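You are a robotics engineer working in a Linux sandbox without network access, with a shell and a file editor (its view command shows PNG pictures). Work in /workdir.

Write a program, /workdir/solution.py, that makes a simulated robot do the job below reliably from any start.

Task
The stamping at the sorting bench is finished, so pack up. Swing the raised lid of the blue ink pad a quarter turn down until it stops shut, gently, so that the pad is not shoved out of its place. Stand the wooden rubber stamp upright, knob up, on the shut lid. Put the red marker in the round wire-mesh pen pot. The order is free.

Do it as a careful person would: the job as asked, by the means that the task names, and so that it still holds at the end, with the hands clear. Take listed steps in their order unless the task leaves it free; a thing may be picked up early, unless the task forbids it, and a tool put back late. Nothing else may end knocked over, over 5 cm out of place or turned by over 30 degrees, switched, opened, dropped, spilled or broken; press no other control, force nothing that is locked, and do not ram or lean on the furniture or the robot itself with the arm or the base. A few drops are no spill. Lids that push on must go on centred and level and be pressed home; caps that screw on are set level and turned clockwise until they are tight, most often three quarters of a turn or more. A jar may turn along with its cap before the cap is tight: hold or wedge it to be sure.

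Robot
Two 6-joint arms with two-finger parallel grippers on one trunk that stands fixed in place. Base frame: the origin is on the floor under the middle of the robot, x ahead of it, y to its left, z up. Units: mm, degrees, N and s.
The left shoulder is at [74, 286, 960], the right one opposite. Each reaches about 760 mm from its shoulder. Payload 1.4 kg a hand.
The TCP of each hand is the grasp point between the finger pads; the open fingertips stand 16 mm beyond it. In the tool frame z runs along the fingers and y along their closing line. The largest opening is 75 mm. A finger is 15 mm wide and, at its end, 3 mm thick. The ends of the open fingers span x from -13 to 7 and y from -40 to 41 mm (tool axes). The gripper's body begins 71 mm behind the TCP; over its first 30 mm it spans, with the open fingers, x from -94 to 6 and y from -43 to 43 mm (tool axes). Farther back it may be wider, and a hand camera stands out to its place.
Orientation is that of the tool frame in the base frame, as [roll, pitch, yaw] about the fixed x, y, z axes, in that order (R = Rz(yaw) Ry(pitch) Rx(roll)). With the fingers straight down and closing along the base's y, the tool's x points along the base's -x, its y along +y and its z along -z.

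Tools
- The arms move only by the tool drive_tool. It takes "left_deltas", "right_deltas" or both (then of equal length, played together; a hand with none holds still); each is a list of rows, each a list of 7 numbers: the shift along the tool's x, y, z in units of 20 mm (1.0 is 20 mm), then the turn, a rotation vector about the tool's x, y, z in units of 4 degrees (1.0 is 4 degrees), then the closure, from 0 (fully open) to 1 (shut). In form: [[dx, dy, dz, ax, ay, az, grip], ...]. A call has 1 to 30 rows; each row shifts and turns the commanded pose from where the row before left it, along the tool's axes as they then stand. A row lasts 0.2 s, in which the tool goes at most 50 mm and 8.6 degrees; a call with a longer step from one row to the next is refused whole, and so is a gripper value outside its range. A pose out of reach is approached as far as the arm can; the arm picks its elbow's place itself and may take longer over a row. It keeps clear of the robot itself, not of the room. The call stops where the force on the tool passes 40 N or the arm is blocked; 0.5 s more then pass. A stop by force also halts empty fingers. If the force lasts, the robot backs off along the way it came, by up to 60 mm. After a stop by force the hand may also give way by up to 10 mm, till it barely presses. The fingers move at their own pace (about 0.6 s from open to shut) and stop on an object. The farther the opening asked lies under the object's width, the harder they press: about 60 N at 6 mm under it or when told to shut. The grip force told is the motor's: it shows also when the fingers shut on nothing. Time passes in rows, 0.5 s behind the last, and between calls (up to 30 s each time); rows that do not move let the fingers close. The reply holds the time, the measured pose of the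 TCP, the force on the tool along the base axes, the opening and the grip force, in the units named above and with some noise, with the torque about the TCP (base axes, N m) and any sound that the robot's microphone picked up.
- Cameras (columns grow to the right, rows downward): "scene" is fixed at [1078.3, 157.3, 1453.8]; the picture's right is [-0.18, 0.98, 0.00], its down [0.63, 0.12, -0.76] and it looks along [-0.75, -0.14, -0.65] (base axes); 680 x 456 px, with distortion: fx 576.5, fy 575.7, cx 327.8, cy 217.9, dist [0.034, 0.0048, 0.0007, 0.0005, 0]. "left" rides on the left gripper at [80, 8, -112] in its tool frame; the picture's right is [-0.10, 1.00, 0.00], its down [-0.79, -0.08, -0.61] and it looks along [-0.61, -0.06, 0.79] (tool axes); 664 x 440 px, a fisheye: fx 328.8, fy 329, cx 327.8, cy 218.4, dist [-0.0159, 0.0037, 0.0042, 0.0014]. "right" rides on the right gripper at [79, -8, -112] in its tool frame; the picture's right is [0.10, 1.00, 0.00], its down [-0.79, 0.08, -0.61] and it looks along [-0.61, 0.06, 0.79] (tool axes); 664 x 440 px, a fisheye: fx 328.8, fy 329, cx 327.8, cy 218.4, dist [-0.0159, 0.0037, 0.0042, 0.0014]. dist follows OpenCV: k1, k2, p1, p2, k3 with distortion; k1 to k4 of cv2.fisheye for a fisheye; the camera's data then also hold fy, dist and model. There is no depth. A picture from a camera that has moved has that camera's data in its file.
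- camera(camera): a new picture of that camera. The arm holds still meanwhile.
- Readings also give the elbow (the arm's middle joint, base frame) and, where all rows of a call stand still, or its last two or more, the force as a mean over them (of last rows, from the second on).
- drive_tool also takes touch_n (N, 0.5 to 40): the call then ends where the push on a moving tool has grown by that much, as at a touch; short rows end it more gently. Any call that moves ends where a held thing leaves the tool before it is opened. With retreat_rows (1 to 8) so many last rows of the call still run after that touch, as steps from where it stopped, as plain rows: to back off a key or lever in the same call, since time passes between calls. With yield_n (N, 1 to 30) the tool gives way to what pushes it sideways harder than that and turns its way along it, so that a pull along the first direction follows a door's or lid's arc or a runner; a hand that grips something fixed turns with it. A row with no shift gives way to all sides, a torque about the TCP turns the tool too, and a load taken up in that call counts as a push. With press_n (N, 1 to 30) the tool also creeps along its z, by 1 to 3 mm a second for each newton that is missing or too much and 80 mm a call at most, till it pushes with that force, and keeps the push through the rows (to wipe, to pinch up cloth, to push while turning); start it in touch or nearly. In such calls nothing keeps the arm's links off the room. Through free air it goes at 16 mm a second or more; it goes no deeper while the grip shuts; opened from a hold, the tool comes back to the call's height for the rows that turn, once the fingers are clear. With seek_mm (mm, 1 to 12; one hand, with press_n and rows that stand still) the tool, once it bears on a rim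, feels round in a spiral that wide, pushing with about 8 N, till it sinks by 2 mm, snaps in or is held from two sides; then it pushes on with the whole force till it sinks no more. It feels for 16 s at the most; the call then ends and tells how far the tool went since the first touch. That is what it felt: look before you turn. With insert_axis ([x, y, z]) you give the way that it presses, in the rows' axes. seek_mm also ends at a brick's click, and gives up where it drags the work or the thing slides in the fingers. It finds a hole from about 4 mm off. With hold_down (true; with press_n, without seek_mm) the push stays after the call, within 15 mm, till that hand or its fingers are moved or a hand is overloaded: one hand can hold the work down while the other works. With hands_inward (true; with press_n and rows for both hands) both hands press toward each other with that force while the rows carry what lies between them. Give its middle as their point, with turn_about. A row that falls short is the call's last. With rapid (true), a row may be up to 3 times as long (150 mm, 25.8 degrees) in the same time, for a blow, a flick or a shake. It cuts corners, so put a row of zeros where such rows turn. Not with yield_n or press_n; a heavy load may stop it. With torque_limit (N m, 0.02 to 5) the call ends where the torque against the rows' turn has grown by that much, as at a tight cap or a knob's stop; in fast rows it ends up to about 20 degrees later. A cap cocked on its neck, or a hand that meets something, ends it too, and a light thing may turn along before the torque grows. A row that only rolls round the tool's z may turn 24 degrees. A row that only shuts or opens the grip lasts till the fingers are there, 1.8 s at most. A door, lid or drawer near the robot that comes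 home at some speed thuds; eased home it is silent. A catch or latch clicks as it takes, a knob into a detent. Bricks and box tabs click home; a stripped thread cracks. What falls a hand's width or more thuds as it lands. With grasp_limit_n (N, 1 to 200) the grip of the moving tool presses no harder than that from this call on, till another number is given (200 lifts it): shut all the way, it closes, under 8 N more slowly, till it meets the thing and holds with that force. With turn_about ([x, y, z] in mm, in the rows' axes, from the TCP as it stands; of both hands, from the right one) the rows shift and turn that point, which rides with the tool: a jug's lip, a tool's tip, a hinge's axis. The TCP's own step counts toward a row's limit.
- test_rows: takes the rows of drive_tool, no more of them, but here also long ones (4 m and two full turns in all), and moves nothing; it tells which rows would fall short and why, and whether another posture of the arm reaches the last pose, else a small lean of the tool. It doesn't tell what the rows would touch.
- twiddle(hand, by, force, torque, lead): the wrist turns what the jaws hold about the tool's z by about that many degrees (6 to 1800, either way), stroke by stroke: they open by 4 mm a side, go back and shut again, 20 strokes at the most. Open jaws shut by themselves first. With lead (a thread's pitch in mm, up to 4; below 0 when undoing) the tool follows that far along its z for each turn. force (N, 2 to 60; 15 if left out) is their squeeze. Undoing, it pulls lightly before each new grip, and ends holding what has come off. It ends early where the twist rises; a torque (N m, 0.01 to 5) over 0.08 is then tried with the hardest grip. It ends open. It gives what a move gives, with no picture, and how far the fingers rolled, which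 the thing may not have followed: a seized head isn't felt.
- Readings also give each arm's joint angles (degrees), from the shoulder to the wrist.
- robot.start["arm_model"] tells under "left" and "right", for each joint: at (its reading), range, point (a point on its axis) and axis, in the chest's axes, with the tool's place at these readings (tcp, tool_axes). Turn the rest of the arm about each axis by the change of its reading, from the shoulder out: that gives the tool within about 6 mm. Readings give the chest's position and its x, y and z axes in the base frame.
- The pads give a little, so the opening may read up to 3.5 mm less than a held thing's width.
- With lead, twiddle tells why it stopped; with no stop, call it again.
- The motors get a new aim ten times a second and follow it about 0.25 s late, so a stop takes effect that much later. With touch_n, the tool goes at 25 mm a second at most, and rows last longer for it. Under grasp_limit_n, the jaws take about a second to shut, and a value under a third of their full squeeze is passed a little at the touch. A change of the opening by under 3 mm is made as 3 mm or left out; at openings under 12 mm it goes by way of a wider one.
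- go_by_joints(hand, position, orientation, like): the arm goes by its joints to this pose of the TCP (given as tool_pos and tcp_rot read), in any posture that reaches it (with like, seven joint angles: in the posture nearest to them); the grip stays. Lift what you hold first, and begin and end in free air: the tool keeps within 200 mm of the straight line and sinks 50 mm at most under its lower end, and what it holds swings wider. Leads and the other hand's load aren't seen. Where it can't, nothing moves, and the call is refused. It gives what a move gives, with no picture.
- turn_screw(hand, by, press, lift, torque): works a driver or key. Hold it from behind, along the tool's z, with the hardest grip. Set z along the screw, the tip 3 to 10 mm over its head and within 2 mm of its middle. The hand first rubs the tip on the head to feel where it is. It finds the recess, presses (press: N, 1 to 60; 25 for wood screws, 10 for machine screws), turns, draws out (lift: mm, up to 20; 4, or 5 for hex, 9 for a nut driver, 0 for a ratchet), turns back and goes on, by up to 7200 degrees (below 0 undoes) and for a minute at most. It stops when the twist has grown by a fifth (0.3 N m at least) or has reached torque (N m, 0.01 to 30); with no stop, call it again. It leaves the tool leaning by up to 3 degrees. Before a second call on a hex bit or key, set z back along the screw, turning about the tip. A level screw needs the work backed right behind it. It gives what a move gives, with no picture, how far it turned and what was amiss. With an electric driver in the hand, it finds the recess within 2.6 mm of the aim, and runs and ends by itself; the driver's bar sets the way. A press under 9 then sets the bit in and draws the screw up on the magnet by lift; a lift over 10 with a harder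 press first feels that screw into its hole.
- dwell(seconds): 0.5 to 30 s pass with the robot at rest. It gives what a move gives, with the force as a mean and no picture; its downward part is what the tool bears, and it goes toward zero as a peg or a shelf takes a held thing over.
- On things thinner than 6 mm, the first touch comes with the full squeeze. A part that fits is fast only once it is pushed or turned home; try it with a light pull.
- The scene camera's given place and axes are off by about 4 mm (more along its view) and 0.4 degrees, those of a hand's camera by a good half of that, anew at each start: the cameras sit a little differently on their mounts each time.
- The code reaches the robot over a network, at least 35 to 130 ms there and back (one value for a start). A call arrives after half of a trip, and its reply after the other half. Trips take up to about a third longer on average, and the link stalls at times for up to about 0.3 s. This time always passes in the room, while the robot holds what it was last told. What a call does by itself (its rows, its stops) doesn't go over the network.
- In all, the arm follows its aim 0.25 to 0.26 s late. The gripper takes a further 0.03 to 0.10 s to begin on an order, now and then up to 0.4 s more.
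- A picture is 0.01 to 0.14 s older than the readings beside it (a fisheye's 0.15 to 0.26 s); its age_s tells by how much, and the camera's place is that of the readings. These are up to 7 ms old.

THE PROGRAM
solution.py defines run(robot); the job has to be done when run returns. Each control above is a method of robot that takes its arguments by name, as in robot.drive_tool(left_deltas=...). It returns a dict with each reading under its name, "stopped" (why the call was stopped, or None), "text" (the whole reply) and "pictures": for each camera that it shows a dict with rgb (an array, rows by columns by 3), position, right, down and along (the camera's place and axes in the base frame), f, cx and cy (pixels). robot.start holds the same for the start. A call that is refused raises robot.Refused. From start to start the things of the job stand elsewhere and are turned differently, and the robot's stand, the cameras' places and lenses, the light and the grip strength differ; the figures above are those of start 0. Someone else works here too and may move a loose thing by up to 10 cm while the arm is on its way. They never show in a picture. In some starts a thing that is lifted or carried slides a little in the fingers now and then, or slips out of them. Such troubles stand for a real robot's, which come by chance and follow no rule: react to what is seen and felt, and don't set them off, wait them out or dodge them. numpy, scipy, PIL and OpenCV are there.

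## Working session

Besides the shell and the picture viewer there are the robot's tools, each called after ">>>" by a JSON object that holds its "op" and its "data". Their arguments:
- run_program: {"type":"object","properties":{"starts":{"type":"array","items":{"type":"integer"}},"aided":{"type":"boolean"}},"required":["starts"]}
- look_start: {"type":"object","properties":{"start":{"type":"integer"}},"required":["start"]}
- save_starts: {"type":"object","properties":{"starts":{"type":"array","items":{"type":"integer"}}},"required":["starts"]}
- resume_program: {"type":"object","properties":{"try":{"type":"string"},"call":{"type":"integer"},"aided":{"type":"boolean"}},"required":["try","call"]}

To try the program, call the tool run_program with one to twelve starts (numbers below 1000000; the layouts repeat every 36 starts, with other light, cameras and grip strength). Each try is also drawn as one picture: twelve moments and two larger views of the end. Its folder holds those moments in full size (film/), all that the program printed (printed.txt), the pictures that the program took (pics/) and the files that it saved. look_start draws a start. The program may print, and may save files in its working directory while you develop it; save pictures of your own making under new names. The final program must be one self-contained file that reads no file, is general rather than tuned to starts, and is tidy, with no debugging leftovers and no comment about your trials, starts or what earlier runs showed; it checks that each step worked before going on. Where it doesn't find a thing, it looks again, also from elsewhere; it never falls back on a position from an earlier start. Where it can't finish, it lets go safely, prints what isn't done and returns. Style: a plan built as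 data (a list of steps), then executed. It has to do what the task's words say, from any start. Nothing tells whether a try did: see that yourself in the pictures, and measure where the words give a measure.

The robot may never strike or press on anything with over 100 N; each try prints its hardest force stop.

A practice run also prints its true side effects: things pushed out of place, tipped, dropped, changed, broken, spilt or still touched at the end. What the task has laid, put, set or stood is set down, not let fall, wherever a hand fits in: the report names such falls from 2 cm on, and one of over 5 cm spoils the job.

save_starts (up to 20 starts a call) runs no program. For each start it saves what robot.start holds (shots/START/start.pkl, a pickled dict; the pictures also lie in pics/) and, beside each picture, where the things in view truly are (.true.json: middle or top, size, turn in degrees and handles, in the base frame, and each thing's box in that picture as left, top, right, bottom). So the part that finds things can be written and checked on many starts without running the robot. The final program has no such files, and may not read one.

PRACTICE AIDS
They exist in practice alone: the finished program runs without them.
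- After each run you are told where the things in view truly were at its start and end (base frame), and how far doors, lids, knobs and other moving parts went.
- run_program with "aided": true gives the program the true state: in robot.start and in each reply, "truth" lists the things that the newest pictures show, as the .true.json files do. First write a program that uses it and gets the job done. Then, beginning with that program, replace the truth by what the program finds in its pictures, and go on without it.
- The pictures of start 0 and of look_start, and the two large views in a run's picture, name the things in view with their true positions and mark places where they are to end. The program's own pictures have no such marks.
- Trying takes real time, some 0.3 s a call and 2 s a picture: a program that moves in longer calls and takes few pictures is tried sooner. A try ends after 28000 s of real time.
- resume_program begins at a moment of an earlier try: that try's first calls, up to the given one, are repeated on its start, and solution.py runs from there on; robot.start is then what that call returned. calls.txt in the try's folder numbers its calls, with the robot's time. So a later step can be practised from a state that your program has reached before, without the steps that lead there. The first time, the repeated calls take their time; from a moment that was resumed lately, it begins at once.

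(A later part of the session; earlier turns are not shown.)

>>> {"op": "run_program", "data": {"starts": [9,16,19,0,5,12], "aided": true}}

```text
start 9: the program ran to its end; ended at 199 s after 110 calls; force stops 0; side effects: none; picture: runs/043_start9/film.png
truly, at the start (base frame, mm): ink pad lid middle [495.0, -55.0, 764.0], turned to 85.0 degrees (shut 0.0, open 180.0); rubber stamp middle [314.0, -197.0, 759.0], turned -63.0 degrees; ink pad middle [496.0, -94.0, 726.0], turned 2.0 degrees; red marker middle [465.0, 105.0, 727.0], turned -90.0 degrees; pen pot middle [389.0, 275.0, 769.0], turned 102.0 degrees; marker cap middle [532.0, 105.0, 727.0], turned -90.0 degrees
truly, at the end (base frame, mm): ink pad lid middle [493.0, -19.0, 723.0], turned to 180.0 degrees (shut 0.0, open 180.0); rubber stamp middle [314.0, -197.0, 759.0], turned -63.0 degrees; ink pad middle [497.0, -92.0, 726.0], turned 3.0 degrees; red marker middle [465.0, 105.0, 727.0], turned -90.0 degrees; pen pot middle [389.0, 275.0, 769.0], turned 102.0 degrees
truly, parts that move: ink pad lid turns from 0 (shut) to 180 (open) degrees: 85 at the start, 85 to 180 on the way, 180 at the end
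left z [0.29, -0.12, -0.95] y [-0.54, 0.8, -0.26] 
  lid180 pad1 tip x19 r71 a184 lag[2,15,3]
  lid177 pad-0 tip x17 r73 a179 lag[2,17,-14]
  lid167 pad-0 tip x16 r72 a169 lag[3,21,-14]
  lid154 pad-0 tip x15 r72 a157 lag[8,24,-8]
  lid163 pad-0 tip x6 r60 a127 lag[2,3,5]
  lid163 pad-0 tip x13 r55 a93 lag[2,1,6]
1 # 9 lid 180.0 pad [1. 1.] 0.0
left z [0.29, -0.11, -0.95] y [-0.55, 0.8, -0.26] 
  lid180 pad0 tip x12 r72 a185 lag[1,19,2]
  lid178 pad0 tip x11 r71 a181 lag[1,20,-17]
  lid168 pad0 tip x9 r71 a171 lag[2,24,-16]
  lid154 pad-1 tip x9 r72 a158 lag[7,28,-10]
  lid163 pad-1 tip x-0 r57 a125 lag[1,4,3]
  lid163 pad-1 tip x7 r54 a91 lag[2,2,6]
2 # 49 lid 180.0 pad [0. 0.] 1.0

start 16: the program ran to its end; ended at 233 s after 123 calls; force stops 0; side effects: none; picture: runs/043_start16/film.png
truly, at the start (base frame, mm): ink pad lid middle [546.0, -148.0, 764.0], turned to 85.0 degrees (shut 0.0, open 180.0); rubber stamp middle [427.0, -262.0, 759.0], turned 146.0 degrees; ink pad middle [572.0, -119.0, 726.0], turned 138.0 degrees; red marker middle [565.0, 55.0, 727.0], turned -90.0 degrees; pen pot middle [448.0, 184.0, 769.0], turned -180.0 degrees
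truly, at the end (base frame, mm): ink pad lid middle [530.0, -155.0, 723.0], turned to 180.0 degrees (shut 0.0, open 180.0); rubber stamp middle [427.0, -262.0, 759.0], turned 146.0 degrees; ink pad middle [582.0, -104.0, 726.0], turned 134.0 degrees; red marker middle [565.0, 55.0, 727.0], turned -90.0 degrees; pen pot middle [448.0, 184.0, 769.0], turned -180.0 degrees
truly, parts that move: ink pad lid turns from 0 (shut) to 180 (open) degrees: 85 at the start, 78.5 to 180 on the way, 180 at the end
right z [0.04, -0.16, -0.99] y [0.33, 0.93, -0.14] 
  lid180 pad-0 tip x-11 r76 a185 lag[2,21,4]
  lid175 pad-1 tip x-11 r75 a180 lag[2,21,-13]
  lid165 pad-3 tip x-10 r75 a170 lag[1,24,-14]
  lid151 pad-5 tip x-8 r74 a157 lag[0,28,-11]
  lid125 pad-6 tip x-8 r74 a132 lag[-4,17,10]
  lid82 pad-6 tip x-11 r72 a91 lag[-4,-6,23]
1 # 9 lid 78.5 pad [ 1. -6.] -1.0
right z [-0.44, -0.17, -0.88] y [-0.06, -0.97, 0.21] 
  lid180 pad-1 tip x-6 r72 a184 lag[2,18,1]
  lid174 pad-3 tip x-6 r72 a177 lag[1,19,-15]
  lid163 pad-4 tip x-5 r73 a166 lag[0,22,-16]
  lid150 pad-16 tip x-0 r74 a154 lag[1,16,-12]
  lid163 pad-16 tip x2 r69 a132 lag[-2,-1,5]
  lid162 pad-16 tip x-3 r57 a105 lag[0,-1,3]
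2 # 60 lid 180.0 pad [  1. -14.] -3.0

start 19: the program ran to its end; ended at 225 s after 120 calls; force stops 0; side effects: none; picture: runs/043_start19/film.png
truly, at the start (base frame, mm): ink pad lid middle [500.0, -94.0, 764.0], turned to 85.0 degrees (shut 0.0, open 180.0); rubber stamp middle [351.0, -317.0, 759.0], turned 153.0 degrees; ink pad middle [500.0, -133.0, 726.0], turned 0.0 degrees; red marker middle [515.0, 55.0, 727.0], turned -90.0 degrees; pen pot middle [347.0, 146.0, 769.0], turned 17.0 degrees; marker cap middle [581.0, 55.0, 727.0], turned -90.0 degrees
truly, at the end (base frame, mm): ink pad lid middle [502.0, -105.0, 764.0], turned to 70.4 degrees (shut 0.0, open 180.0); rubber stamp middle [351.0, -317.0, 759.0], turned 153.0 degrees; ink pad middle [503.0, -134.0, 726.0], turned 1.0 degrees; red marker middle [515.0, 55.0, 727.0], turned -90.0 degrees; pen pot middle [347.0, 146.0, 769.0], turned 17.0 degrees
truly, parts that move: ink pad lid turns from 0 (shut) to 180 (open) degrees: 85 at the start, 70.4 to 180 on the way, 70.4 at the end
left z [0.33, -0.33, -0.88] y [-0.2, 0.89, -0.4] 
  lid180 pad0 tip x5 r64 a185 lag[2,19,1]
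  lid179 pad-1 tip x5 r65 a182 lag[4,21,-19]
  lid168 pad-2 tip x5 r65 a170 lag[7,24,-16]
  lid157 pad-3 tip x3 r65 a159 lag[13,26,-10]
  lid138 pad-3 tip x2 r66 a138 lag[11,23,2]
  lid78 pad-3 tip x-2 r52 a82 lag[-1,1,3]
1 # 9 lid 76.1 pad [ 0. -3.] 1.0
left z [0.44, -0.22, -0.87] y [-0.01, 0.97, -0.25] 
  lid180 pad1 tip x1 r63 a184 lag[-1,19,2]
  lid178 pad1 tip x2 r63 a180 lag[1,20,-18]
  lid168 pad1 tip x1 r63 a169 lag[4,24,-17]
  lid155 pad-0 tip x0 r64 a155 lag[9,27,-10]
  lid125 pad-0 tip x-0 r68 a124 lag[10,15,13]
  lid71 pad-1 tip x-2 r66 a75 lag[1,-8,14]
2 # 56 lid 70.4 pad [ 3. -0.] 0.0

start 0: the program ran to its end; ended at 238 s after 122 calls; force stops 0; side effects: none; picture: runs/043_start0/film.png
truly, at the start (base frame, mm): ink pad lid middle [424.0, -157.0, 764.0], turned to 85.0 degrees (shut 0.0, open 180.0); rubber stamp middle [567.0, -231.0, 759.0], turned 124.0 degrees; ink pad middle [463.0, -162.0, 726.0], turned 83.0 degrees; red marker middle [565.0, 55.0, 727.0], turned -90.0 degrees; pen pot middle [427.0, 309.0, 769.0], turned -148.0 degrees
truly, at the end (base frame, mm): ink pad lid middle [429.0, -156.0, 765.0], turned to 81.2 degrees (shut 0.0, open 180.0); rubber stamp middle [567.0, -231.0, 759.0], turned 124.0 degrees; ink pad middle [466.0, -161.0, 726.0], turned 82.0 degrees; red marker middle [565.0, 55.0, 727.0], turned -90.0 degrees; pen pot middle [427.0, 309.0, 769.0], turned -148.0 degrees
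truly, parts that move: ink pad lid turns from 0 (shut) to 180 (open) degrees: 85 at the start, 79.5 to 180 on the way, 81.2 at the end
left z [-0.62, -0.07, -0.78] y [-0.6, -0.6, 0.52] 
  lid180 pad-2 tip x-4 r73 a193 lag[2,12,-11]
  lid161 pad-3 tip x-3 r70 a175 lag[0,12,-12]
  lid148 pad-3 tip x-3 r67 a161 lag[-4,12,-8]
  lid139 pad-3 tip x1 r66 a152 lag[-8,12,-5]
  lid120 pad-3 tip x6 r61 a135 lag[-2,4,1]
  lid86 pad-3 tip x-4 r55 a96 lag[-2,1,6]
1 # 9 lid 79.5 pad [ 0. -3.] 0.0
left z [-0.31, -0.35, -0.88] y [0.6, 0.65, -0.47] 
  lid179 pad0 tip x-10 r79 a192 lag[2,18,-8]
  lid165 pad-1 tip x-9 r75 a179 lag[0,17,-15]
  lid154 pad-2 tip x-8 r73 a169 lag[-3,18,-13]
  lid142 pad-2 tip x-8 r70 a157 lag[-9,19,-7]
  lid115 pad-2 tip x-7 r66 a130 lag[-8,3,10]
  lid84 pad-2 tip x-8 r54 a99 lag[-1,2,6]
2 # 60 lid 81.2 pad [ 1. -2.] -1.0

start 5: the program ran to its end; ended at 265 s after 131 calls; force stops 0; side effects: none; picture: runs/043_start5/film.png
truly, at the start (base frame, mm): ink pad lid middle [490.0, -53.0, 764.0], turned to 85.0 degrees (shut 0.0, open 180.0); rubber stamp middle [374.0, -112.0, 759.0], turned 70.0 degrees; ink pad middle [527.0, -40.0, 726.0], turned 109.0 degrees; red marker middle [515.0, 55.0, 727.0], turned -90.0 degrees; pen pot middle [574.0, 161.0, 769.0], turned 133.0 degrees; marker cap middle [581.0, 55.0, 727.0], turned -90.0 degrees
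truly, at the end (base frame, mm): ink pad lid middle [455.0, -60.0, 723.0], turned to 180.0 degrees (shut 0.0, open 180.0); rubber stamp middle [367.0, -123.0, 759.0], turned 76.0 degrees; ink pad middle [524.0, -36.0, 726.0], turned 109.0 degrees; red marker middle [515.0, 55.0, 727.0], turned -90.0 degrees; pen pot middle [574.0, 161.0, 769.0], turned 133.0 degrees; marker cap middle [581.0, 55.0, 727.0], turned -90.0 degrees; oblong clear tub middle [749.0, -9.0, 754.0], turned -92.0 degrees; oblong transfer offcut middle [750.0, -277.0, 725.0], its own corners [[735.0, -252.0, 724.0], [737.0, -304.0, 724.0], [765.0, -303.0, 724.0], [763.0, -251.0, 724.0]], 100% lying open; cut-out transfer middle [773.0, -261.0, 725.0], its own corners [[746.0, -236.0, 724.0], [747.0, -285.0, 726.0], [799.0, -267.0, 724.0], [799.0, -254.0, 724.0]], 100% lying open
truly, parts that move: ink pad lid turns from 0 (shut) to 180 (open) degrees: 85 at the start, 76.4 to 180 on the way, 180 at the end
right z [0.03, -0.13, -0.99] y [0.35, 0.93, -0.11] 
  lid180 pad0 tip x-12 r100 a184 lag[-4,28,3]
  lid180 pad0 tip x-9 r75 a175 lag[-1,6,-8]
  lid180 pad0 tip x-8 r71 a163 lag[-2,4,-8]
  lid180 pad0 tip x-7 r65 a144 lag[-1,4,-6]
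  lid180 pad0 tip x-7 r69 a132 lag[1,1,3]
  lid180 pad0 tip x-9 r57 a112 lag[1,1,4]
1 # 9 lid 180.0 pad [0. 0.] 0.0
left z [-0.61, 0.08, -0.79] y [-0.72, -0.46, 0.52] 
  lid178 pad-2 tip x-5 r78 a184 lag[0,21,3]
  lid170 pad-3 tip x-5 r77 a176 lag[-3,20,-9]
  lid158 pad-3 tip x-4 r76 a166 lag[-6,20,-7]
  lid144 pad-5 tip x-2 r75 a155 lag[-9,21,-3]
  lid126 pad-5 tip x-1 r73 a138 lag[-12,19,5]
  lid78 pad-5 tip x6 r54 a93 lag[0,-1,5]
#98 t224 setback: the right arm stopped short: it lags far behind
#100 t229 setback: the right arm stopped short: it lags far behind
#102 t235 setback: the right arm stopped short: it lags far behind
#104 t242 setback: the right arm stopped short: it lags far behind
#106 t248 setback: the right arm stopped short: it lags far behind
#108 t254 setback: the right arm stopped short: it lags far behind
#110 t259 setback: the right arm stopped short: it lags far behind
#112 t265 setback: the right arm stopped short: it lags far behind
Traceback (most recent call last):
  File "solution.py", line 1612, in run
    try: _run(_Spy(robot))
         ~~~~^^^^^^^^^^^^^
  File "solution.py", line 1649, in _exp
    _truth_things(job); n = job.robot.n; job.attempt([(Job.raise_lid,)]); job.park(); b = _state(job)
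                                                                          ~~~~~~~~^^
  File "solution.py", line 1157, in park
    raise Setback("the hands are not clear of the bench")
<run_path>.Setback: the hands are not clear of the bench

start 12: the program ran to its end; ended at 209 s after 111 calls; force stops 0; side effects: none; picture: runs/043_start12/film.png
truly, at the start (base frame, mm): ink pad lid middle [595.0, -142.0, 764.0], turned to 85.0 degrees (shut 0.0, open 180.0); rubber stamp middle [469.0, -380.0, 759.0], turned -21.0 degrees; ink pad middle [607.0, -105.0, 726.0], turned 161.0 degrees; red marker middle [565.0, 5.0, 727.0], turned -90.0 degrees; pen pot middle [434.0, 108.0, 769.0], turned 10.0 degrees
truly, at the end (base frame, mm): ink pad lid middle [530.0, -162.0, 723.0], turned to 180.0 degrees (shut 0.0, open 180.0); rubber stamp middle [469.0, -380.0, 759.0], turned -21.0 degrees; ink pad middle [539.0, -89.0, 726.0], turned 173.0 degrees; red marker middle [565.0, 5.0, 727.0], turned -90.0 degrees; pen pot middle [434.0, 108.0, 769.0], turned 10.0 degrees
truly, parts that move: ink pad lid turns from 0 (shut) to 180 (open) degrees: 85 at the start, 85 to 180 on the way, 180 at the end
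right z [-0.14, -0.0, -0.99] y [-0.76, -0.64, 0.11] 
  lid180 pad1 tip x-2 r76 a185 lag[0,16,4]
  lid174 pad0 tip x-2 r77 a178 lag[-1,17,-10]
  lid164 pad-1 tip x-1 r77 a169 lag[-2,20,-10]
  lid151 pad-1 tip x-1 r76 a158 lag[-6,24,-7]
  lid142 pad-1 tip x1 r75 a141 lag[-8,24,4]
  lid163 pad-1 tip x4 r53 a99 lag[0,2,4]
1 # 9 lid 180.0 pad [ 0. -1.] -1.0
right z [-0.32, 0.02, -0.95] y [-0.73, -0.65, 0.23] 
  lid180 pad1 tip x-2 r89 a184 lag[2,25,4]
  lid175 pad1 tip x-2 r77 a178 lag[1,14,-11]
  lid163 pad-0 tip x-1 r77 a168 lag[-2,16,-9]
  lid153 pad-0 tip x1 r76 a157 lag[-5,20,-7]
  lid142 pad-1 tip x3 r76 a146 lag[-7,23,-1]
  lid108 pad-1 tip x-2 r74 a114 lag[-5,18,18]
2 # 52 lid 180.0 pad [-2. -1.] 0.0
```

```bash
cd /workdir && wc -l src/*.py && cat build.sh mk.sh && ls runs | tail -15
```

```text
  102 src/a_head.py
  189 src/b_shapes.py
  288 src/c_view.py
  248 src/d_arm.py
  293 src/e_plan.py
  431 src/f_job.py
 1551 total
#!/bin/bash
cd /workdir; cat src/[a-z]_*.py > ${1:-lib.py}
#!/bin/bash
cd /workdir; ./build.sh; cat lib.py devlog.py $1 > solution.py; python -c "import solution"
041_start7
041_start8
041_start9
042_start0
042_start12
042_start16
042_start19
042_start5
042_start9
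043_start0
043_start12
043_start16
043_start19
043_start5
043_start9
```

```bash
cd /workdir && cat src/a_head.py src/d_arm.py
```

```text
"""Pack up the stamping bench: shut the ink pad, stand the stamp on it, put the marker in the pen pot.

Units are mm and degrees, in the robot's base frame unless a name says otherwise.
"""
from collections import namedtuple
from itertools import combinations_with_replacement, product

import cv2
import numpy as np
from scipy.spatial import ConvexHull
from scipy.spatial.transform import Rotation

BENCH_Z = 720.0
X, Y, Z = np.eye(3)


# ---------------------------------------------------------------- geometry

def unit(v):
    v = np.asarray(v, float)
    return v / np.maximum(np.linalg.norm(v, axis=-1, keepdims=True), 1e-9)


def turn(axis, degrees):
    """Rotation matrix (or a stack of them, for an array of angles) about an axis."""
    x, y, z = unit(axis)
    cross, angle = np.array([[0, -z, y], [z, 0, -x], [-y, x, 0]]), np.radians(degrees)[..., None, None]
    return np.eye(3) + np.sin(angle) * cross + (1 - np.cos(angle)) * (cross @ cross)


def turn_vector(matrix):
    return Rotation.from_matrix(matrix).as_rotvec(degrees=True)


def turn_onto(a, b):
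    """The least rotation that takes direction a to direction b."""
    return Rotation.align_vectors([b], [a])[0].as_matrix()


def ramp(value, low, high):
    return np.clip((value - low) / (high - low), 0, 1)


def spaced(low, high, step):
    """Middles of the equal pieces, about a step long, of an interval."""
    count = max(1, round((high - low) / step))
    return low + (np.arange(count) + 0.5) * (high - low) / count


class Pose:
    """A place and a rotation matrix whose columns are the local axes; or arrays of both."""

    def __init__(self, at, axes=np.eye(3)):
        at, axes = np.asarray(at, float), np.asarray(axes, float)
        shape = np.broadcast_shapes(at.shape[:-1], axes.shape[:-2])
        self.at, self.axes = np.broadcast_to(at, (*shape, 3)), np.broadcast_to(axes, (*shape, 3, 3))

    @staticmethod
    def join(*paths):
        """Single poses and lists of them, one after the other."""
        return Pose(np.vstack([path.at for path in paths]), np.vstack([path.axes.reshape(-1, 3, 3) for path in paths]))

    def __getitem__(self, index):
        return Pose(self.at[index], self.axes[index])

    def __matmul__(self, other):
        return Pose((self.axes @ other.at[..., None])[..., 0] + self.at, self.axes @ other.axes)

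    def outer(self, points):
        """Local points (one, or a list) in the outer frame."""
        points = np.asarray(points, float)
        return points @ np.swapaxes(self.axes, -1, -2) + (self.at if points.ndim == 1 else self.at[..., None, :])

    def inner(self, points):
        """Outer points in the frame of a single pose."""
        return (np.asarray(points, float) - self.at) @ self.axes

    def inverse(self):
        return Pose(-(self.at[..., None, :] @ self.axes)[..., 0, :], np.swapaxes(self.axes, -1, -2))

    def shifted(self, by):
        return Pose(self.at + by, self.axes)

    def backed(self, distance):
        return self.shifted(-distance * self.axes[..., 2])

    def toward(self, other, shares):
        """Poses so many shares of the straight way to another."""
        turns = Rotation.from_rotvec(np.outer(shares, turn_vector(other.axes @ self.axes.T)), degrees=True)
        return Pose(self.at + np.outer(shares, other.at - self.at), turns.as_matrix() @ self.axes)


ORIGIN = Pose(np.zeros(3))


def angle_between(poses, other):
    return np.linalg.norm(turn_vector(poses.axes @ other.axes.T), axis=-1)


def separation(poses, other):
    """Millimetres plus degrees."""
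    return np.linalg.norm(poses.at - other.at, axis=-1) + angle_between(poses, other)


# ---------------------------------------------------------------- the arms

OPEN = 75.0
# The corners of the shut fingertips, and the ways in which the fingers' flanks run up from them.
FINGERTIP = np.array(list(product([7, -8], [3, -3], [16])), float)
FLANKS = np.array([[7, 0, -36], [-34, 0, -36], [0, 12, -36], [0, -12, -36]], float)
# Balls (x, y, z, radius) in the tool frame. A finger's y counts from its inner face; its first few are its tip.
FINGER_BALLS = np.array([[2, 2, 11, 5], [-4, 2, 10, 5], [-3, 3, 0, 9], [-8, 4, -15, 14], [-7, 8, -34, 15], [-28, 6, -36, 13],
                         [-8, 11, -57, 17], [-36, 10, -56, 15], [-60, 9, -58, 14], [-83, 9, -60, 13]], float)
TIP_BALLS = 4
HAND_BALLS = np.array([*product([-18, -44, -70], [-24, 24], [-86], [24]), [-44, 0, -120, 32], [-44, 0, -166, 34],
                       [10, 0, -123, 10], [35, 0, -123, 10], [60, 0, -123, 12], [89, 0, -123, 24]], float)
FINGER_HULL = np.array([[9, -1, 18], [9, 5, 18], [-10, -1, 16], [8, 23, -55], [8, 25, -65], [8, -1, -65], [-60, -1, -65]], float)
PALM_HULL = np.array(list(product([2, -94], [-46, 0, 46], [-69, -101])), float)
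TRUNK = [Box([-70, -430, 803], [168, 430, 872]), Post((0, 0, 0), 75, 810), Post((0, 0, 860), 40, 700),
         Post((60, 300, 860), 48, 130), Post((60, -300, 860), 48, 130)]


class Setback(Exception):
    """A step didn't go as planned; it may be tried again."""


def hand_axes(heading, pitch, roll=0.0):
    """Fingers down, leaning by pitch toward the heading; with no roll they close along a level line."""
    return turn(Z, heading) @ turn(Y, -np.asarray(pitch, float)) @ np.diag([-1.0, 1, -1]) @ turn(Z, roll)


def both_fingers(points, opening):
    mirrored = [points.copy(), points.copy()]
    for copy, side in zip(mirrored, (1, -1)):
        copy[:, 1] = side * (copy[:, 1] + opening / 2)
    return mirrored


def carried(poses, balls):
    middles = poses.outer(balls[:, :3])
    return np.concatenate([middles, np.broadcast_to(balls[:, 3:], (*middles.shape[:-1], 1))], axis=-1)


class Load(namedtuple("Load", "origin grasped pose")):
    """A thing in the hand: where it lay, its pose in the hand when it was grasped, and now."""

    @property
    def shape(self):
        return self.origin.shape

    @property
    def balls(self):
        return carried(self.pose, self.shape.balls)


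class Linkage:
    """An arm's kinematics: a yaw, three parallel pitch joints, then the wrist's yaw and roll."""
    JOINTS = [0, 1, 3, 4, 5, 6]
    SQUARE = np.array([0, 0, 90, 0, 90, 0.0])
    STIFFNESS = np.array([1400, 1400, 1400, 175, 175, 175.0])  # N mm per degree

    def __init__(self, start, side):
        model = start["arm_model"][side]
        chest = Pose(start["chest position"], np.transpose(start["chest axes"]))
        self.zero, self.range = np.array(model["at"])[self.JOINTS], np.array(model["range"])[self.JOINTS]
        self.points = chest.outer(np.array(model["point"])[self.JOINTS])
        self.axes = np.array(model["axis"])[self.JOINTS] @ chest.axes.T
        self.tool = chest @ Pose(model["tcp"], Rotation.from_matrix(np.transpose(model["tool_axes"])).as_matrix())
        self.tool, self.points, self.axes = self.forward(self.SQUARE)
        self.zero = self.SQUARE
        self.wrist = np.array([*self.points[4, :2], self.points[5, 2]])

    def forward(self, angles):
        """The tool's pose, and each joint's point and axis."""
        moved, points, axes = ORIGIN, [], []
        for point, axis, angle in zip(self.points, self.axes, np.moveaxis(angles - self.zero, -1, 0)):
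            rotation = turn(axis, angle)
            moved = moved @ Pose(point - rotation @ point, rotation)
            points.append(moved.outer(point))
            axes.append(moved.axes @ axis)
        return moved @ self.tool, np.stack(points, -2), np.stack(axes, -2)

    def inverse(self, poses):
        """Joint angles for tool poses, and by how many degrees they stay inside their ranges."""
        moved = poses @ self.tool.inverse()
        x, y, z = np.moveaxis(moved.outer(self.wrist) - self.points[0], -1, 0)
        yaw = np.degrees(np.arctan2(y, x))
        m = turn(Z, -yaw) @ moved.axes
        pitch = np.arctan2(-m[..., 2, 0], m[..., 0, 0])
        swing, roll = np.arcsin(np.clip(m[..., 1, 0], -1, 1)), np.arctan2(-m[..., 1, 2], m[..., 1, 1])
        shoulder, upper, fore, hand = np.diff([*self.points[:4], self.wrist], axis=0) @ [1, 0, 1j]
        span = np.hypot(x, y) + 1j * z - shoulder - hand * np.exp(-1j * pitch)
        cosine = (abs(span) ** 2 + abs(upper) ** 2 - abs(fore) ** 2) / (2 * abs(span) * abs(upper))
        elbow = abs(upper) * span / abs(span) * np.exp(1j * np.arccos(np.clip(cosine, -1, 1)))
        first, second = np.angle(upper / elbow), np.angle(fore / (span - elbow))
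        turns = np.degrees(np.stack([np.radians(yaw), first, second - first, pitch - second, swing, roll], -1))
        angles = self.zero + turns * np.sign(np.sum(self.axes * [Z, Y, Y, Y, Z, X], axis=1))
        slack = np.minimum(angles - self.range[:, 0], self.range[:, 1] - angles).min(-1)
        stretch_left = abs(upper) + abs(fore) - abs(span)
        return angles, np.where(abs(cosine) < 1, np.minimum(slack, 0.7 * (stretch_left - 8)), -90)

    def sprung(self, poses, ways, force, give):
        """The aims for which the soft joints make the fingertips push these ways at these poses:
        with that force, or with less where the arm would give by more than so many mm."""
        angles = self.inverse(poses)[0]
        tool, points, axes = self.forward(angles)
        levers = np.sum(np.cross(axes, tool.outer(16 * Z)[..., None, :] - points) * ways[..., None, :], axis=-1)
        softness = np.sum(levers * np.radians(levers / self.STIFFNESS), axis=-1, keepdims=True)
        return self.forward(angles + np.minimum(force, give / softness) * levers / self.STIFFNESS)[0]

    def balls(self, angles, opening):
        """Balls that hold the hand (fingertips first, camera last) and balls that hold the arm behind it."""
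        tool, points, axes = self.forward(angles)
        fingers = np.stack(both_fingers(FINGER_BALLS, opening), axis=1).reshape(-1, 4)
        motor = points[..., 4, :] + 25 * axes[..., 4, :] * np.sign(self.axes[4, 2])
        links = [points[..., i, :] * (1 - share) + points[..., i + 1, :] * share for i in (1, 2) for share in (0.2, 0.4, 0.6, 0.8, 1)]
        middles = np.stack([*links, motor], -2)
        return carried(tool, np.vstack([fingers, HAND_BALLS])), np.insert(middles, 3, 42.0, axis=-1)


class Arm:
    """One arm: where it is read to be, where it is told to be, and what it holds."""

    def __init__(self, robot, side):
        self.robot, self.side, self.linkage = robot, side, Linkage(robot.start, side)
        self.base, self.picture = self.linkage.points[0], robot.start["pictures"][side]
        self.tilt, self.sag, self.opening, self.load, self.pressing = np.eye(3), 0.0, OPEN, None, False
        self.axes_at_setbacks = []
        self.read(robot.start)
        self.aim = self.reading
        self.camera = self.reading.inverse() @ camera_pose(self.picture)
        outward = 50 * np.sign(self.base[1])
        self.home = Pose([*(self.base + 270 * turn(Z, outward) @ X)[:2], 1020], hand_axes(outward, 15))

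    def read(self, reply):
        axes = Rotation.from_euler("xyz", reply[f"{self.side}_tcp_rot"], degrees=True).as_matrix()
        self.reading = Pose(reply[f"{self.side}_tool_pos"], axes)
        self.angles = np.array(reply[f"{self.side}_joint angles"])[Linkage.JOINTS]
        self.width, self.upthrust = reply[f"{self.side}_gripper_width"], reply[f"{self.side}_contact_force"][2]

    @property
    def pose(self):
        """The reading, set right by the tilt and sag that the hand's camera has shown."""
        return Pose(self.reading.at - self.sag * Z, self.tilt @ self.reading.axes)

    @property
    def parked(self):
        return np.linalg.norm(self.pose.at - self.home.at) < 45

    def as_read(self, poses):
        return Pose(poses.at + self.sag * Z, self.tilt.T @ poses.axes)

    def learn(self, sighting):
        self.tilt, self.sag = sighting.tilt @ self.tilt, self.sag + sighting.sag

    def balls(self):
        balls = self.linkage.balls(self.angles, self.width)
        return np.vstack([*balls, carried(self.pose, self.load.balls)] if self.load else balls)

    def lens(self, opening, load=None):
        """The hand's camera in the tool frame, blind where the fingers and a load are in its way."""
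        lens = Lens(self.picture, self.camera)
        lens.hide_hulls([*both_fingers(FINGER_HULL, opening), PALM_HULL])
        if load:
            lens.hide_balls(load.balls + [0, 0, 0, 2])
        return lens

    def drive(self, aims, openings=None):
        """One row for each aim."""
        openings = np.broadcast_to(self.opening if openings is None else openings, len(aims.at))
        for first in range(0, len(openings), 30):
            batch = range(first, min(first + 30, len(openings)))
            steps = [(aims[i - 1] if i else self.aim).inverse() @ aims[i] for i in batch]
            rows = [[*step.at / 20, *turn_vector(step.axes) / 4, 1 - openings[i] / OPEN] for i, step in zip(batch, steps)]
            reply = self.robot.drive_tool(**{f"{self.side}_deltas": np.array(rows).tolist()})
            self.read(reply)
            self.aim, self.opening = aims[batch[-1]], float(openings[batch[-1]])
            trouble = reply["stopped"]
            if trouble:
                self.aim = self.reading
            elif separation(self.reading, self.aim) > 50 and not self.pressing:
                trouble = "it lags far behind"
                self.relax()
            if self.load and self.width < 5:
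                trouble, self.load = f"the {self.load.shape.name} slipped out", None
            if trouble:
                raise Setback(f"the {self.side} arm stopped short: {trouble}")

    def follow(self, path, speed, opening=None):
        """Take the aim along a fine path, at most speed mm a row, easing in and out."""
        path = Pose.join(self.aim, path)
        steps = path[:-1].inverse() @ path[1:]
        sizes = np.maximum(np.linalg.norm(steps.at, axis=1) / speed, np.linalg.norm(turn_vector(steps.axes), axis=1) / 5)
        clock = np.concatenate([[0], np.cumsum(sizes + 1e-6)])
        count = int(np.ceil(1.3 * clock[-1]))
        time = np.arange(1, count + 1) / count
        marks = np.interp(clock[-1] * (time - 0.3 * np.sin(2 * np.pi * time) / (2 * np.pi)), clock, np.arange(len(clock)))
        before = np.minimum(marks.astype(int), len(sizes) - 1)
        self.drive(Pose.join(*(path[i].toward(path[i + 1], [mark - i]) for i, mark in zip(before, marks))), opening)

    def aim_for(self, poses):
        """The aims that bring the hand to poses near by, given how it trails its aim now."""
        return Pose(poses.at + self.aim.at - self.pose.at, poses.axes @ self.pose.axes.T @ self.aim.axes)

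    def line(self, target, speed=15, opening=None):
        self.follow(self.aim_for(target), speed, opening)

    def settle(self, target, within):
        """Go to a pose near by, and make up for the joints' friction until the reading is there."""
        for _ in range(6):
            self.line(target)
            if self.reading.at[2] - self.aim.at[2] > 24:
                self.relax()
                raise Setback(f"the {self.side} hand has come down on something")
            if np.linalg.norm(self.pose.at - target.at) < within or np.linalg.norm(self.reading.at - self.aim.at) > 27:
                break

    def lower(self, touch, beyond):
        """Go down in short steps to where the hand or its load should touch, and at most so far beyond.
        Where the hand stops following its aim, take the pressure off and tell how much higher than foreseen that is."""
        free = 0.0
        while (height := self.pose.at[2] - touch.at[2]) > -beyond:
            step = np.clip(height / 3, 3, 8)
            aside = np.clip(0.5 * (touch.at - self.pose.at), -step / 2, step / 2) * [1, 1, 0] * (height > 3)
            self.line(self.pose.shifted(aside - step * Z), 8)
            trail = self.reading.at[2] - self.aim.at[2]
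            if height - (self.pose.at[2] - touch.at[2]) > 0.6 * step:
                free = trail
            elif trail > max(free + 6, 14) or (trail > free + 3 and self.upthrust > 12):
                height = self.pose.at[2] - touch.at[2]
                self.line(self.pose.shifted((trail - 3) * Z), 8)
                return height
        return -np.inf

    def bear_down(self, force, give):
        """Keep the fingertips pressed on what they touch, until the arm is told to relax."""
        self.pressing = True
        self.follow(self.linkage.sprung(self.reading, -Z, force, give), 8)

    def relax(self):
        """Bring the aim back to where the hand is."""
        self.pressing = True
        try:
            self.follow(self.reading, np.clip(separation(self.reading, self.aim) / 12, 8, 35))
        finally:
            self.pressing = False

    def grip(self, opening, rows):
        """Move the fingers over so many rows, and give them time to get there."""
        self.drive(Pose.join(*[self.aim] * (rows + 1)), [*np.linspace(self.opening, opening, rows + 1)[1:], opening])
```

```bash
cd /workdir && cat src/f_job.py
```

```text
# ---------------------------------------------------------------- the job

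class Job:
    def __init__(self, robot):
        self.robot, self.things, self.missed = robot, Things(), {}
        self.forms = {shape.name: [shape] for shape in (OPEN_PAD, POT, MARKER, STAMP)}
        self.arms = [Arm(robot, side) for side in ("left", "right")]

    # ---- moving about

    def planner(self):
        """For the working arm, which also has to mind the other one unless that is parked."""
        others = [ball for arm in self.arms if arm is not self.arm and not arm.parked for ball in arm.balls()]
        return Planner(self.arm, self.things, others)

    def travel(self, target, opening=OPEN):
        arm = self.arm
        opening, speed = (arm.opening, 22) if arm.load else (opening, 35)
        if opening < arm.opening:
            arm.grip(opening, 3)
        arm.follow(arm.as_read(self.planner().route(target, max(opening, arm.width))), speed, opening)

    def retire(self, arm):
        self.arm = arm
        self.withdraw()
        self.travel(arm.home, arm.opening)

    def park(self):
        """Both arms go home. Where one is stuck, the other makes room first."""
        for arm in 2 * sorted(self.arms, key=lambda arm: arm is not self.arm):
            if not arm.parked:
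                self.do([(Job.retire, arm)])
        if not all(arm.parked for arm in self.arms):
            raise Setback("the hands are not clear of the bench")

    def take_turn(self, arm):
        """Only one arm at a time is over the bench."""
        if not all(other.parked for other in self.arms if other is not arm):
            self.park()
        self.arm = arm

    def withdraw(self):
        """Straight up, until hand and load are clear of everything."""
        arm = self.arm
        if arm.pressing:
            arm.relax()
        poses = arm.pose.shifted(np.outer(range(0, 161, 20), Z))
        costs = self.planner().strain(poses, arm.width if arm.load else OPEN, (), arm.load)
        rise = np.argmin(np.maximum(costs + BARRED * (poses.at[:, 2] < BENCH_Z + 120), 4))
        if rise:
            arm.line(poses[rise].shifted(12 * Z), 12)

    def face(self, name, near):
        """Go to where, close to a pose, the hand's camera sees a thing well."""
        self.travel(*cheapest([self.planner().vantage(near, self.things[name])], f"see the {name}"))

    def overlook(self, thing, height, swing=0):
        """Take either empty hand to where it looks down on a thing."""
        plans = []
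        for arm, pitch in product(self.arms, (0, 20, 40)):
            near = Pose([*thing.place[:2], BENCH_Z + height], hand_axes(heading_of(thing.place - arm.base) + swing, pitch))
            cost, pose = Planner(arm, self.things).vantage(near, thing)
            plans.append((cost + pitch / 30 + 3 * (arm is not self.arm), arm, pose))
        arm, pose = cheapest(plans, f"see the {thing.shape.name}")
        self.take_turn(arm)
        self.travel(pose)

    # ---- looking

    def view(self, arm=None):
        """A picture from the scene camera or a hand's. The hand's also shows how its load sits."""
        camera = arm.side if arm else "scene"
        picture = self.robot.camera(camera=camera)["pictures"][camera]
        view = View(picture)
        if arm:
            arm.reading = view.camera @ arm.camera.inverse()
            view.mount(arm)
            view.blind = arm.lens(arm.width).blind
            if arm.load:
                arm.load = arm.load._replace(pose=view.find_held(arm.load.shape, arm.pose, arm.load.grasped))
                view.blind = arm.lens(arm.width, arm.load).blind
        for other in self.arms:
            if other is not arm:
                view.hide_balls(other.balls())
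        return view

    def glance(self, but=None):
        """Note which things the scene camera plainly sees to have been moved, and tell their names."""
        view, moved = self.view(), []
        for name, old in self.things.items():
            new = name != but and view.find_again(old, [old.shape])
            if new and np.linalg.norm(new.place - old.place) > 35:
                if view.share_seen(old.shape, old.pose) > 0.7 or view.share_seen(new.shape, new.pose) > 0.9:
                    self.things[name] = new
                    moved.append(name)
        return moved

    def locate(self, *names):
        """Find the things whose places are not known: by the scene camera where it is sure, else by a search."""
        lost = [name for name in names if name not in self.things]
        if not lost:
            self.glance()
            return
        self.park()
        view = self.view()
        guesses = {name: view.find_any(self.forms[name], 400 * X, 750) for name in lost}
        for name, found in guesses.items():
            if found and found[0].score > 1.2 and not (name in self.missed and found[0].matches(self.missed[name], 40)):
                self.things[name] = found[0]
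        for name in lost:
            if name not in self.things:
                self.search(name, guesses[name])

    def search(self, name, guesses):
        """Look from above at the likely places, until two pictures from different sides agree on the thing."""
        places = [*guesses[:1], *filter(None, [self.missed.get(name)]), *self.things.values(), *guesses[1:4]]
        for swing in (0, 35, -35) * 3:
            if not places:
                break
            near = places.pop(0)
            if self.do([(Job.overlook, near, 190, swing)]):
                for found in self.view(self.arm).find_any(self.forms[name], near.place, 260)[:1]:
                    if found.score > 1 and any(found.matches(guess, 35) for guess in guesses):
                        self.things[name] = found
                        return
                    if found.score > 1:
                        guesses, places = [found, *guesses], [found, *places]

    def look(self, name, forms=None):
        """Find a thing anew with the working hand's camera, and learn from it how the hand is held."""
        self.glance(but=name)
        old, view = self.things[name], self.view(self.arm)
        new = view.find_again(old, forms or self.forms[name])
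        if new is None or new.score < 0.65:
            self.lose(name)
        self.things[name] = new
        if new.shape is not old.shape:
            raise Setback(f"the {name} is not as it was thought to be")
        self.arm.learn(new)
        view.mount(self.arm)
        return view

    def confirm(self, name):
        """A further look from where the hand is. The thing may be hidden or hard to make out from there."""
        if moved := self.glance(but=name):
            raise Setback(f"the {moved[0]} has been moved")
        view, old = self.view(self.arm), self.things[name]
        new, in_sight = view.find_again(old, [old.shape]), view.share_seen(old.shape, old.pose) > 0.55
        if new and not new.matches(old):
            self.things[name] = new
            raise Setback(f"the {name} has been moved")
        if in_sight and not new and view.edge_evidence(old.shape, old.pose, 4) < 0.62:
            self.lose(name)
        if in_sight and new and new.score > 0.9 + np.linalg.norm(turn_vector(new.tilt)) / 8:
            self.things[name] = new
            self.arm.learn(new)

    def lose(self, name):
        self.missed[name] = self.things.pop(name)
        raise Setback(f"the {name} is not where it was")

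    # ---- handling

    def raise_lid(self):
        """A lid that has fallen flat open offers no hold. One hand keeps the pad in its place,
        so that the other's fingertips can press on the lid's far wall and carry it up by friction."""
        self.forms[Pad.name] = PAD_FORMS
        if self.things[Pad.name].shape is not FLAT_PAD:
            return
        plans = [(*Planner(lifter, self.things).lift(holder), lifter, holder) for lifter, holder in (self.arms, self.arms[::-1])]
        lift_axes, hold_axes, lifter, holder = cheapest(plans, "reach the flat lid")
        self.take_turn(holder)
        holder.line(self.poise(lambda pad: hold_pose(pad, hold_axes), PAD_FORMS), 8)
        holder.bear_down(force=13, give=72)
        self.arm = lifter
        height = lifter.lower(self.poise(lambda pad: lift_path(pad, lift_axes, Pad.WIDTH + 7)[0], [FLAT_PAD]), 12)
        if height > 12:
            raise Setback("the fingertips came down on something beside the lid")
        lifter.sag += height if height > -12 else 0
        pad = self.things[Pad.name] = self.things[Pad.name]._replace(shape=OPEN_PAD)
        arc, hinge = (lifter.as_read(lift_path(pad.pose, lift_axes, radius)) for radius in (Pad.WIDTH - 10, 0))
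        aims = lifter.linkage.sprung(arc, unit(hinge.at - arc.at), force=5, give=15)
        lifter.follow(Pose.join(lifter.reading, aims[0]).shifted(-10 * Z), 5)
        lifter.follow(aims, 4)
        for arm in (lifter, holder):
            arm.relax()
            arm.follow(Pose.join(arm.reading, arm.reading.shifted(pad.pose.axes @ [0, -20, 45])), 8)
            self.retire(arm)

    def poise(self, beside, forms):
        """Bring the shut fingertips over a pose that depends on the pad's, and tell that pose."""
        def spot():
            return beside(self.things[Pad.name].pose)

        self.face(Pad.name, spot().shifted(100 * Z))
        self.look(Pad.name, forms)
        self.travel(spot().shifted(50 * Z), 0.0)
        self.confirm(Pad.name)
        self.arm.settle(spot().shifted(20 * Z), 3)
        return spot()

    def shut_lid(self):
        """Draw the shut fingertips slowly over the hinge from behind the lid, then feel that it lies on the pad."""
        if self.things[Pad.name].shape is SHUT_PAD:
            return
        axes, arm = cheapest([(*Planner(arm, self.things).push(), arm) for arm in self.arms], "reach the lid")
        self.take_turn(arm)

        def arc():
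            return push_path(self.things[Pad.name].pose, axes, np.linspace(PUSH_START, 12, 24))

        self.face(Pad.name, arc()[0].shifted(90 * Z))
        self.look(Pad.name)
        axes, = cheapest([self.planner().push()], "reach the lid")
        self.face(Pad.name, arc()[0].shifted(55 * Z))
        self.confirm(Pad.name)
        self.travel(arc()[0].shifted(50 * Z), 0.0)
        self.confirm(Pad.name)
        arm.settle(arc()[0], 3)
        self.confirm(Pad.name)
        arm.follow(arm.aim_for(arc()), 5)
        pad = self.things[Pad.name] = self.things[Pad.name]._replace(shape=SHUT_PAD)
        arm.lower(push_path(pad.pose, axes, [0])[0], 12)
        arm.line(arm.pose.shifted(60 * Z))

    def bring_near(self, errand):
        """Where neither hand can take a thing straight to its goal, first lay it somewhere better."""
        def least_cost(things):
            return min(Planner(arm, things).carry(errand)[0] for arm in self.arms)

        if least_cost(self.things) < BARRED:
            return
        origin = self.things[errand.name]
        goals, entries, cost = on_bench(self.things, origin, self.things[errand.target].place)
        cost += [least_cost(Things({**self.things, errand.name: origin._replace(pose=goal)})) for goal in goals]
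        relay = errand._replace(target=BENCH, goals=lambda things: (goals, entries, cost))
        self.pick(relay)
        self.set_down(relay)
        self.locate(errand.name)

    def pick(self, errand):
        name = errand.name
        choice, arm = cheapest([(*Planner(arm, self.things).carry(errand), arm) for arm in self.arms], f"take the {name}")
        self.take_turn(arm)

        def grasp():
            return errand.grasps(self.things[name].pose)[0][choice]

        self.face(name, grasp().shifted(100 * Z))
        self.look(name)
        choice, = cheapest([self.planner().carry(errand)], f"take the {name}")
        self.travel(grasp().shifted(50 * Z), errand.wide)
        self.confirm(name)
        arm.settle(grasp().shifted(27 * Z), 3)
        self.confirm(name)
        if grasp().at[2] - tip_depth(grasp().axes) > BENCH_Z + 5:
            arm.settle(grasp().shifted(14 * Z), 2)
            arm.settle(grasp(), 2)
        elif not -12 < arm.lower(grasp(), 12) < 12:
            raise Setback(f"the fingertips did not find the bench beside the {name}")
        held = grasp().inverse() @ self.things[name].pose
        self.confirm(name)
        arm.grip(0.0, 6)
        origin = self.missed[name] = self.things.pop(name)
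        self.forms[name] = errand.forms
        if not errand.width[0] < arm.width < errand.width[1]:
            arm.grip(errand.wide, 4)
            raise Setback(f"the grip on the {name} is {arm.width} mm wide")
        arm.load = Load(origin, held, held)
        arm.line(arm.pose.shifted(60 * Z), 10)

    def set_down(self, errand):
        arm, what = self.arm, f"set the {errand.name} down"

        def hand(stage):
            return errand.goals(self.things)[stage][choice] @ arm.load.pose.inverse()

        self.glance()
        choice, = cheapest([self.planner().set_down(errand, arm.load)], what)
        if errand.target != BENCH:
            self.face(errand.target, hand(ENTRY))
            self.look(errand.target)
            choice, = cheapest([self.planner().set_down(errand, arm.load, as_held=True)], what)
        self.travel(hand(ENTRY))
        if errand.target != BENCH:
            self.confirm(errand.target)
        arm.settle(hand(ENTRY), 4)
        if not -18 < arm.lower(hand(GOAL), 18) < 18:
            raise Setback(f"the {errand.name} did not come to rest at the right height")
        if errand.target != BENCH:
            self.confirm(errand.target)
        self.let_go(errand.free)

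    def let_go(self, opening):
        arm = self.arm
        arm.load = None
        arm.grip(arm.width + 3, 2)
        arm.grip(opening, 5)
        arm.line(arm.pose.backed(50), 10)
        arm.line(arm.pose.shifted(50 * Z), 20)

    def deliver(self):
        """Try once more to take the load where it belongs."""
        if self.arm.load:
            self.set_down(ERRANDS[self.arm.load.shape.name])

    def put_back(self):
        """Free the hand: set its load down on the bench, best where it lay."""
        if self.arm.load:
            origin = self.arm.load.origin
            goals = on_bench(self.things, origin, origin.place)
            self.set_down(ERRANDS[origin.shape.name]._replace(target=BENCH, goals=lambda things: goals))

    def put_down_here(self):
        """The last resort to free the hand: straight down until something bears the load."""
        arm = self.arm
        if arm.load:
            try:
                arm.lower(arm.pose.shifted((BENCH_Z - arm.pose.at[2]) * Z), 0)
            finally:
                self.let_go(arm.width + 25)

    # ---- checking

    def check_lid(self):
        """From above, the lid's bright top shows where the felt was. Once shut, it stays so."""
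        self.locate(Pad.name)
        self.overlook(self.things[Pad.name], 130)
        view = self.view(self.arm)
        pad = view.find_again(self.things[Pad.name], PAD_FORMS)
        if pad is None:
            self.lose(Pad.name)
        self.things[Pad.name] = pad
        if pad.shape is not SHUT_PAD or pad.score < 1.1:
            raise Setback("the lid is not seen to be shut")
        self.forms[Pad.name] = [SHUT_PAD]

    def require_shut_lid(self):
        if self.things[Pad.name].shape is not SHUT_PAD:
            raise Setback("the lid is not shut")

    def check_marker(self):
        """Its red barrel shows in the pot's mouth, and it is not lying beside the pot."""
        for swing in (0, 40, -40) * (Marker.name not in self.things):
            self.things[Pot.name], self.forms[Pot.name] = self.things[Pot.name]._replace(shape=FULL_POT), [FULL_POT]
            self.overlook(self.things[Pot.name], 225, swing)
            view, pot = self.look(Pot.name), self.things[Pot.name]
            if any(lying.score > 1 and not lying.overlaps(pot) for lying in view.find(MARKER, pot.place, 190)):
                break
            if view.area(RED, pot.pose.outer(ring(Pot.RADIUS, Pot.HEIGHT, 10)[0])) > 100:
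                return
        self.things[Pot.name], self.forms[Pot.name] = self.things[Pot.name]._replace(shape=POT), [POT]
        raise Setback("the marker is not in the pot")

    def check_stamp(self):
        """It stands upright, well inside the lid's edges."""
        for swing in (0, 40) * (Stamp.name not in self.things):
            pad = self.things[Pad.name]
            self.overlook(Sighting(STAMP_ON_LID, pad.pose @ STAMP_ON_LID.rest), 160, swing)
            view = self.view(self.arm)
            for stamp in view.find_any([STAMP_ON_LID, *STAMP_TO_LID.forms[1:]], pad.place, 130)[:1]:
                if stamp.shape is STAMP_ON_LID and stamp.score > 1:
                    view.hide_balls(carried(stamp.pose, Stamp.balls))
                    pad = view.find_again(pad, [SHUT_PAD])
                    if pad and np.all(abs(pad.pose.inner(stamp.pose.at)[:2]) < [32, 22]):
                        self.things[Stamp.name], self.things[Pad.name] = stamp, pad
                        return
        raise Setback("the stamp is not standing on the lid")

    # ---- running a list of actions

    def do(self, actions):
        """Whether all actions went through."""
        try:
            for action, *arguments in actions:
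                action(self, *arguments)
        except (Setback, self.robot.Refused) as setback:
            print(f"setback: {setback}")
            return False
        return True

    def attempt(self, actions):
        """The same, but after a setback the hand is left empty and clear."""
        if self.do(actions):
            return True
        self.arm.axes_at_setbacks.append(self.arm.pose.axes)
        any(self.do(recovery) for recovery in RECOVERIES)
        return False


# ---------------------------------------------------------------- the plan

Step = namedtuple("Step", "title actions checks")
TRIES = 7
PLAN = [
    Step("shut the lid of the ink pad",
         actions=[(Job.locate, Pad.name, Pot.name, Marker.name, Stamp.name),
                  (Job.raise_lid,),
                  (Job.shut_lid,)],
         checks=[(Job.check_lid,)]),
    Step("put the marker in the pen pot",
         actions=[(Job.locate, Pot.name, Marker.name),
                  (Job.bring_near, MARKER_TO_POT),
                  (Job.pick, MARKER_TO_POT),
                  (Job.set_down, MARKER_TO_POT)],
         checks=[(Job.check_marker,)]),
    Step("stand the stamp on the shut lid",
         actions=[(Job.locate, Pad.name, Stamp.name),
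                  (Job.require_shut_lid,),
                  (Job.bring_near, STAMP_TO_LID),
                  (Job.pick, STAMP_TO_LID),
                  (Job.set_down, STAMP_TO_LID)],
         checks=[(Job.check_stamp,)]),
]
RECOVERIES = 2 * [[(Job.withdraw,), (Job.deliver,)]] + 3 * [[(Job.withdraw,), (Job.put_back,)]] + [[(Job.put_down_here,)]]


def run(robot):
    job, undone = Job(robot), []
    for step in PLAN:
        for _ in range(TRIES):
            job.attempt(step.actions)
            if job.attempt(step.checks):
                break
        else:
            undone.append(step.title)
    any(job.attempt([(Job.park,)]) for _ in range(3))
    print(f"Not done: {'; '.join(undone)}." if undone else "All done.")
```

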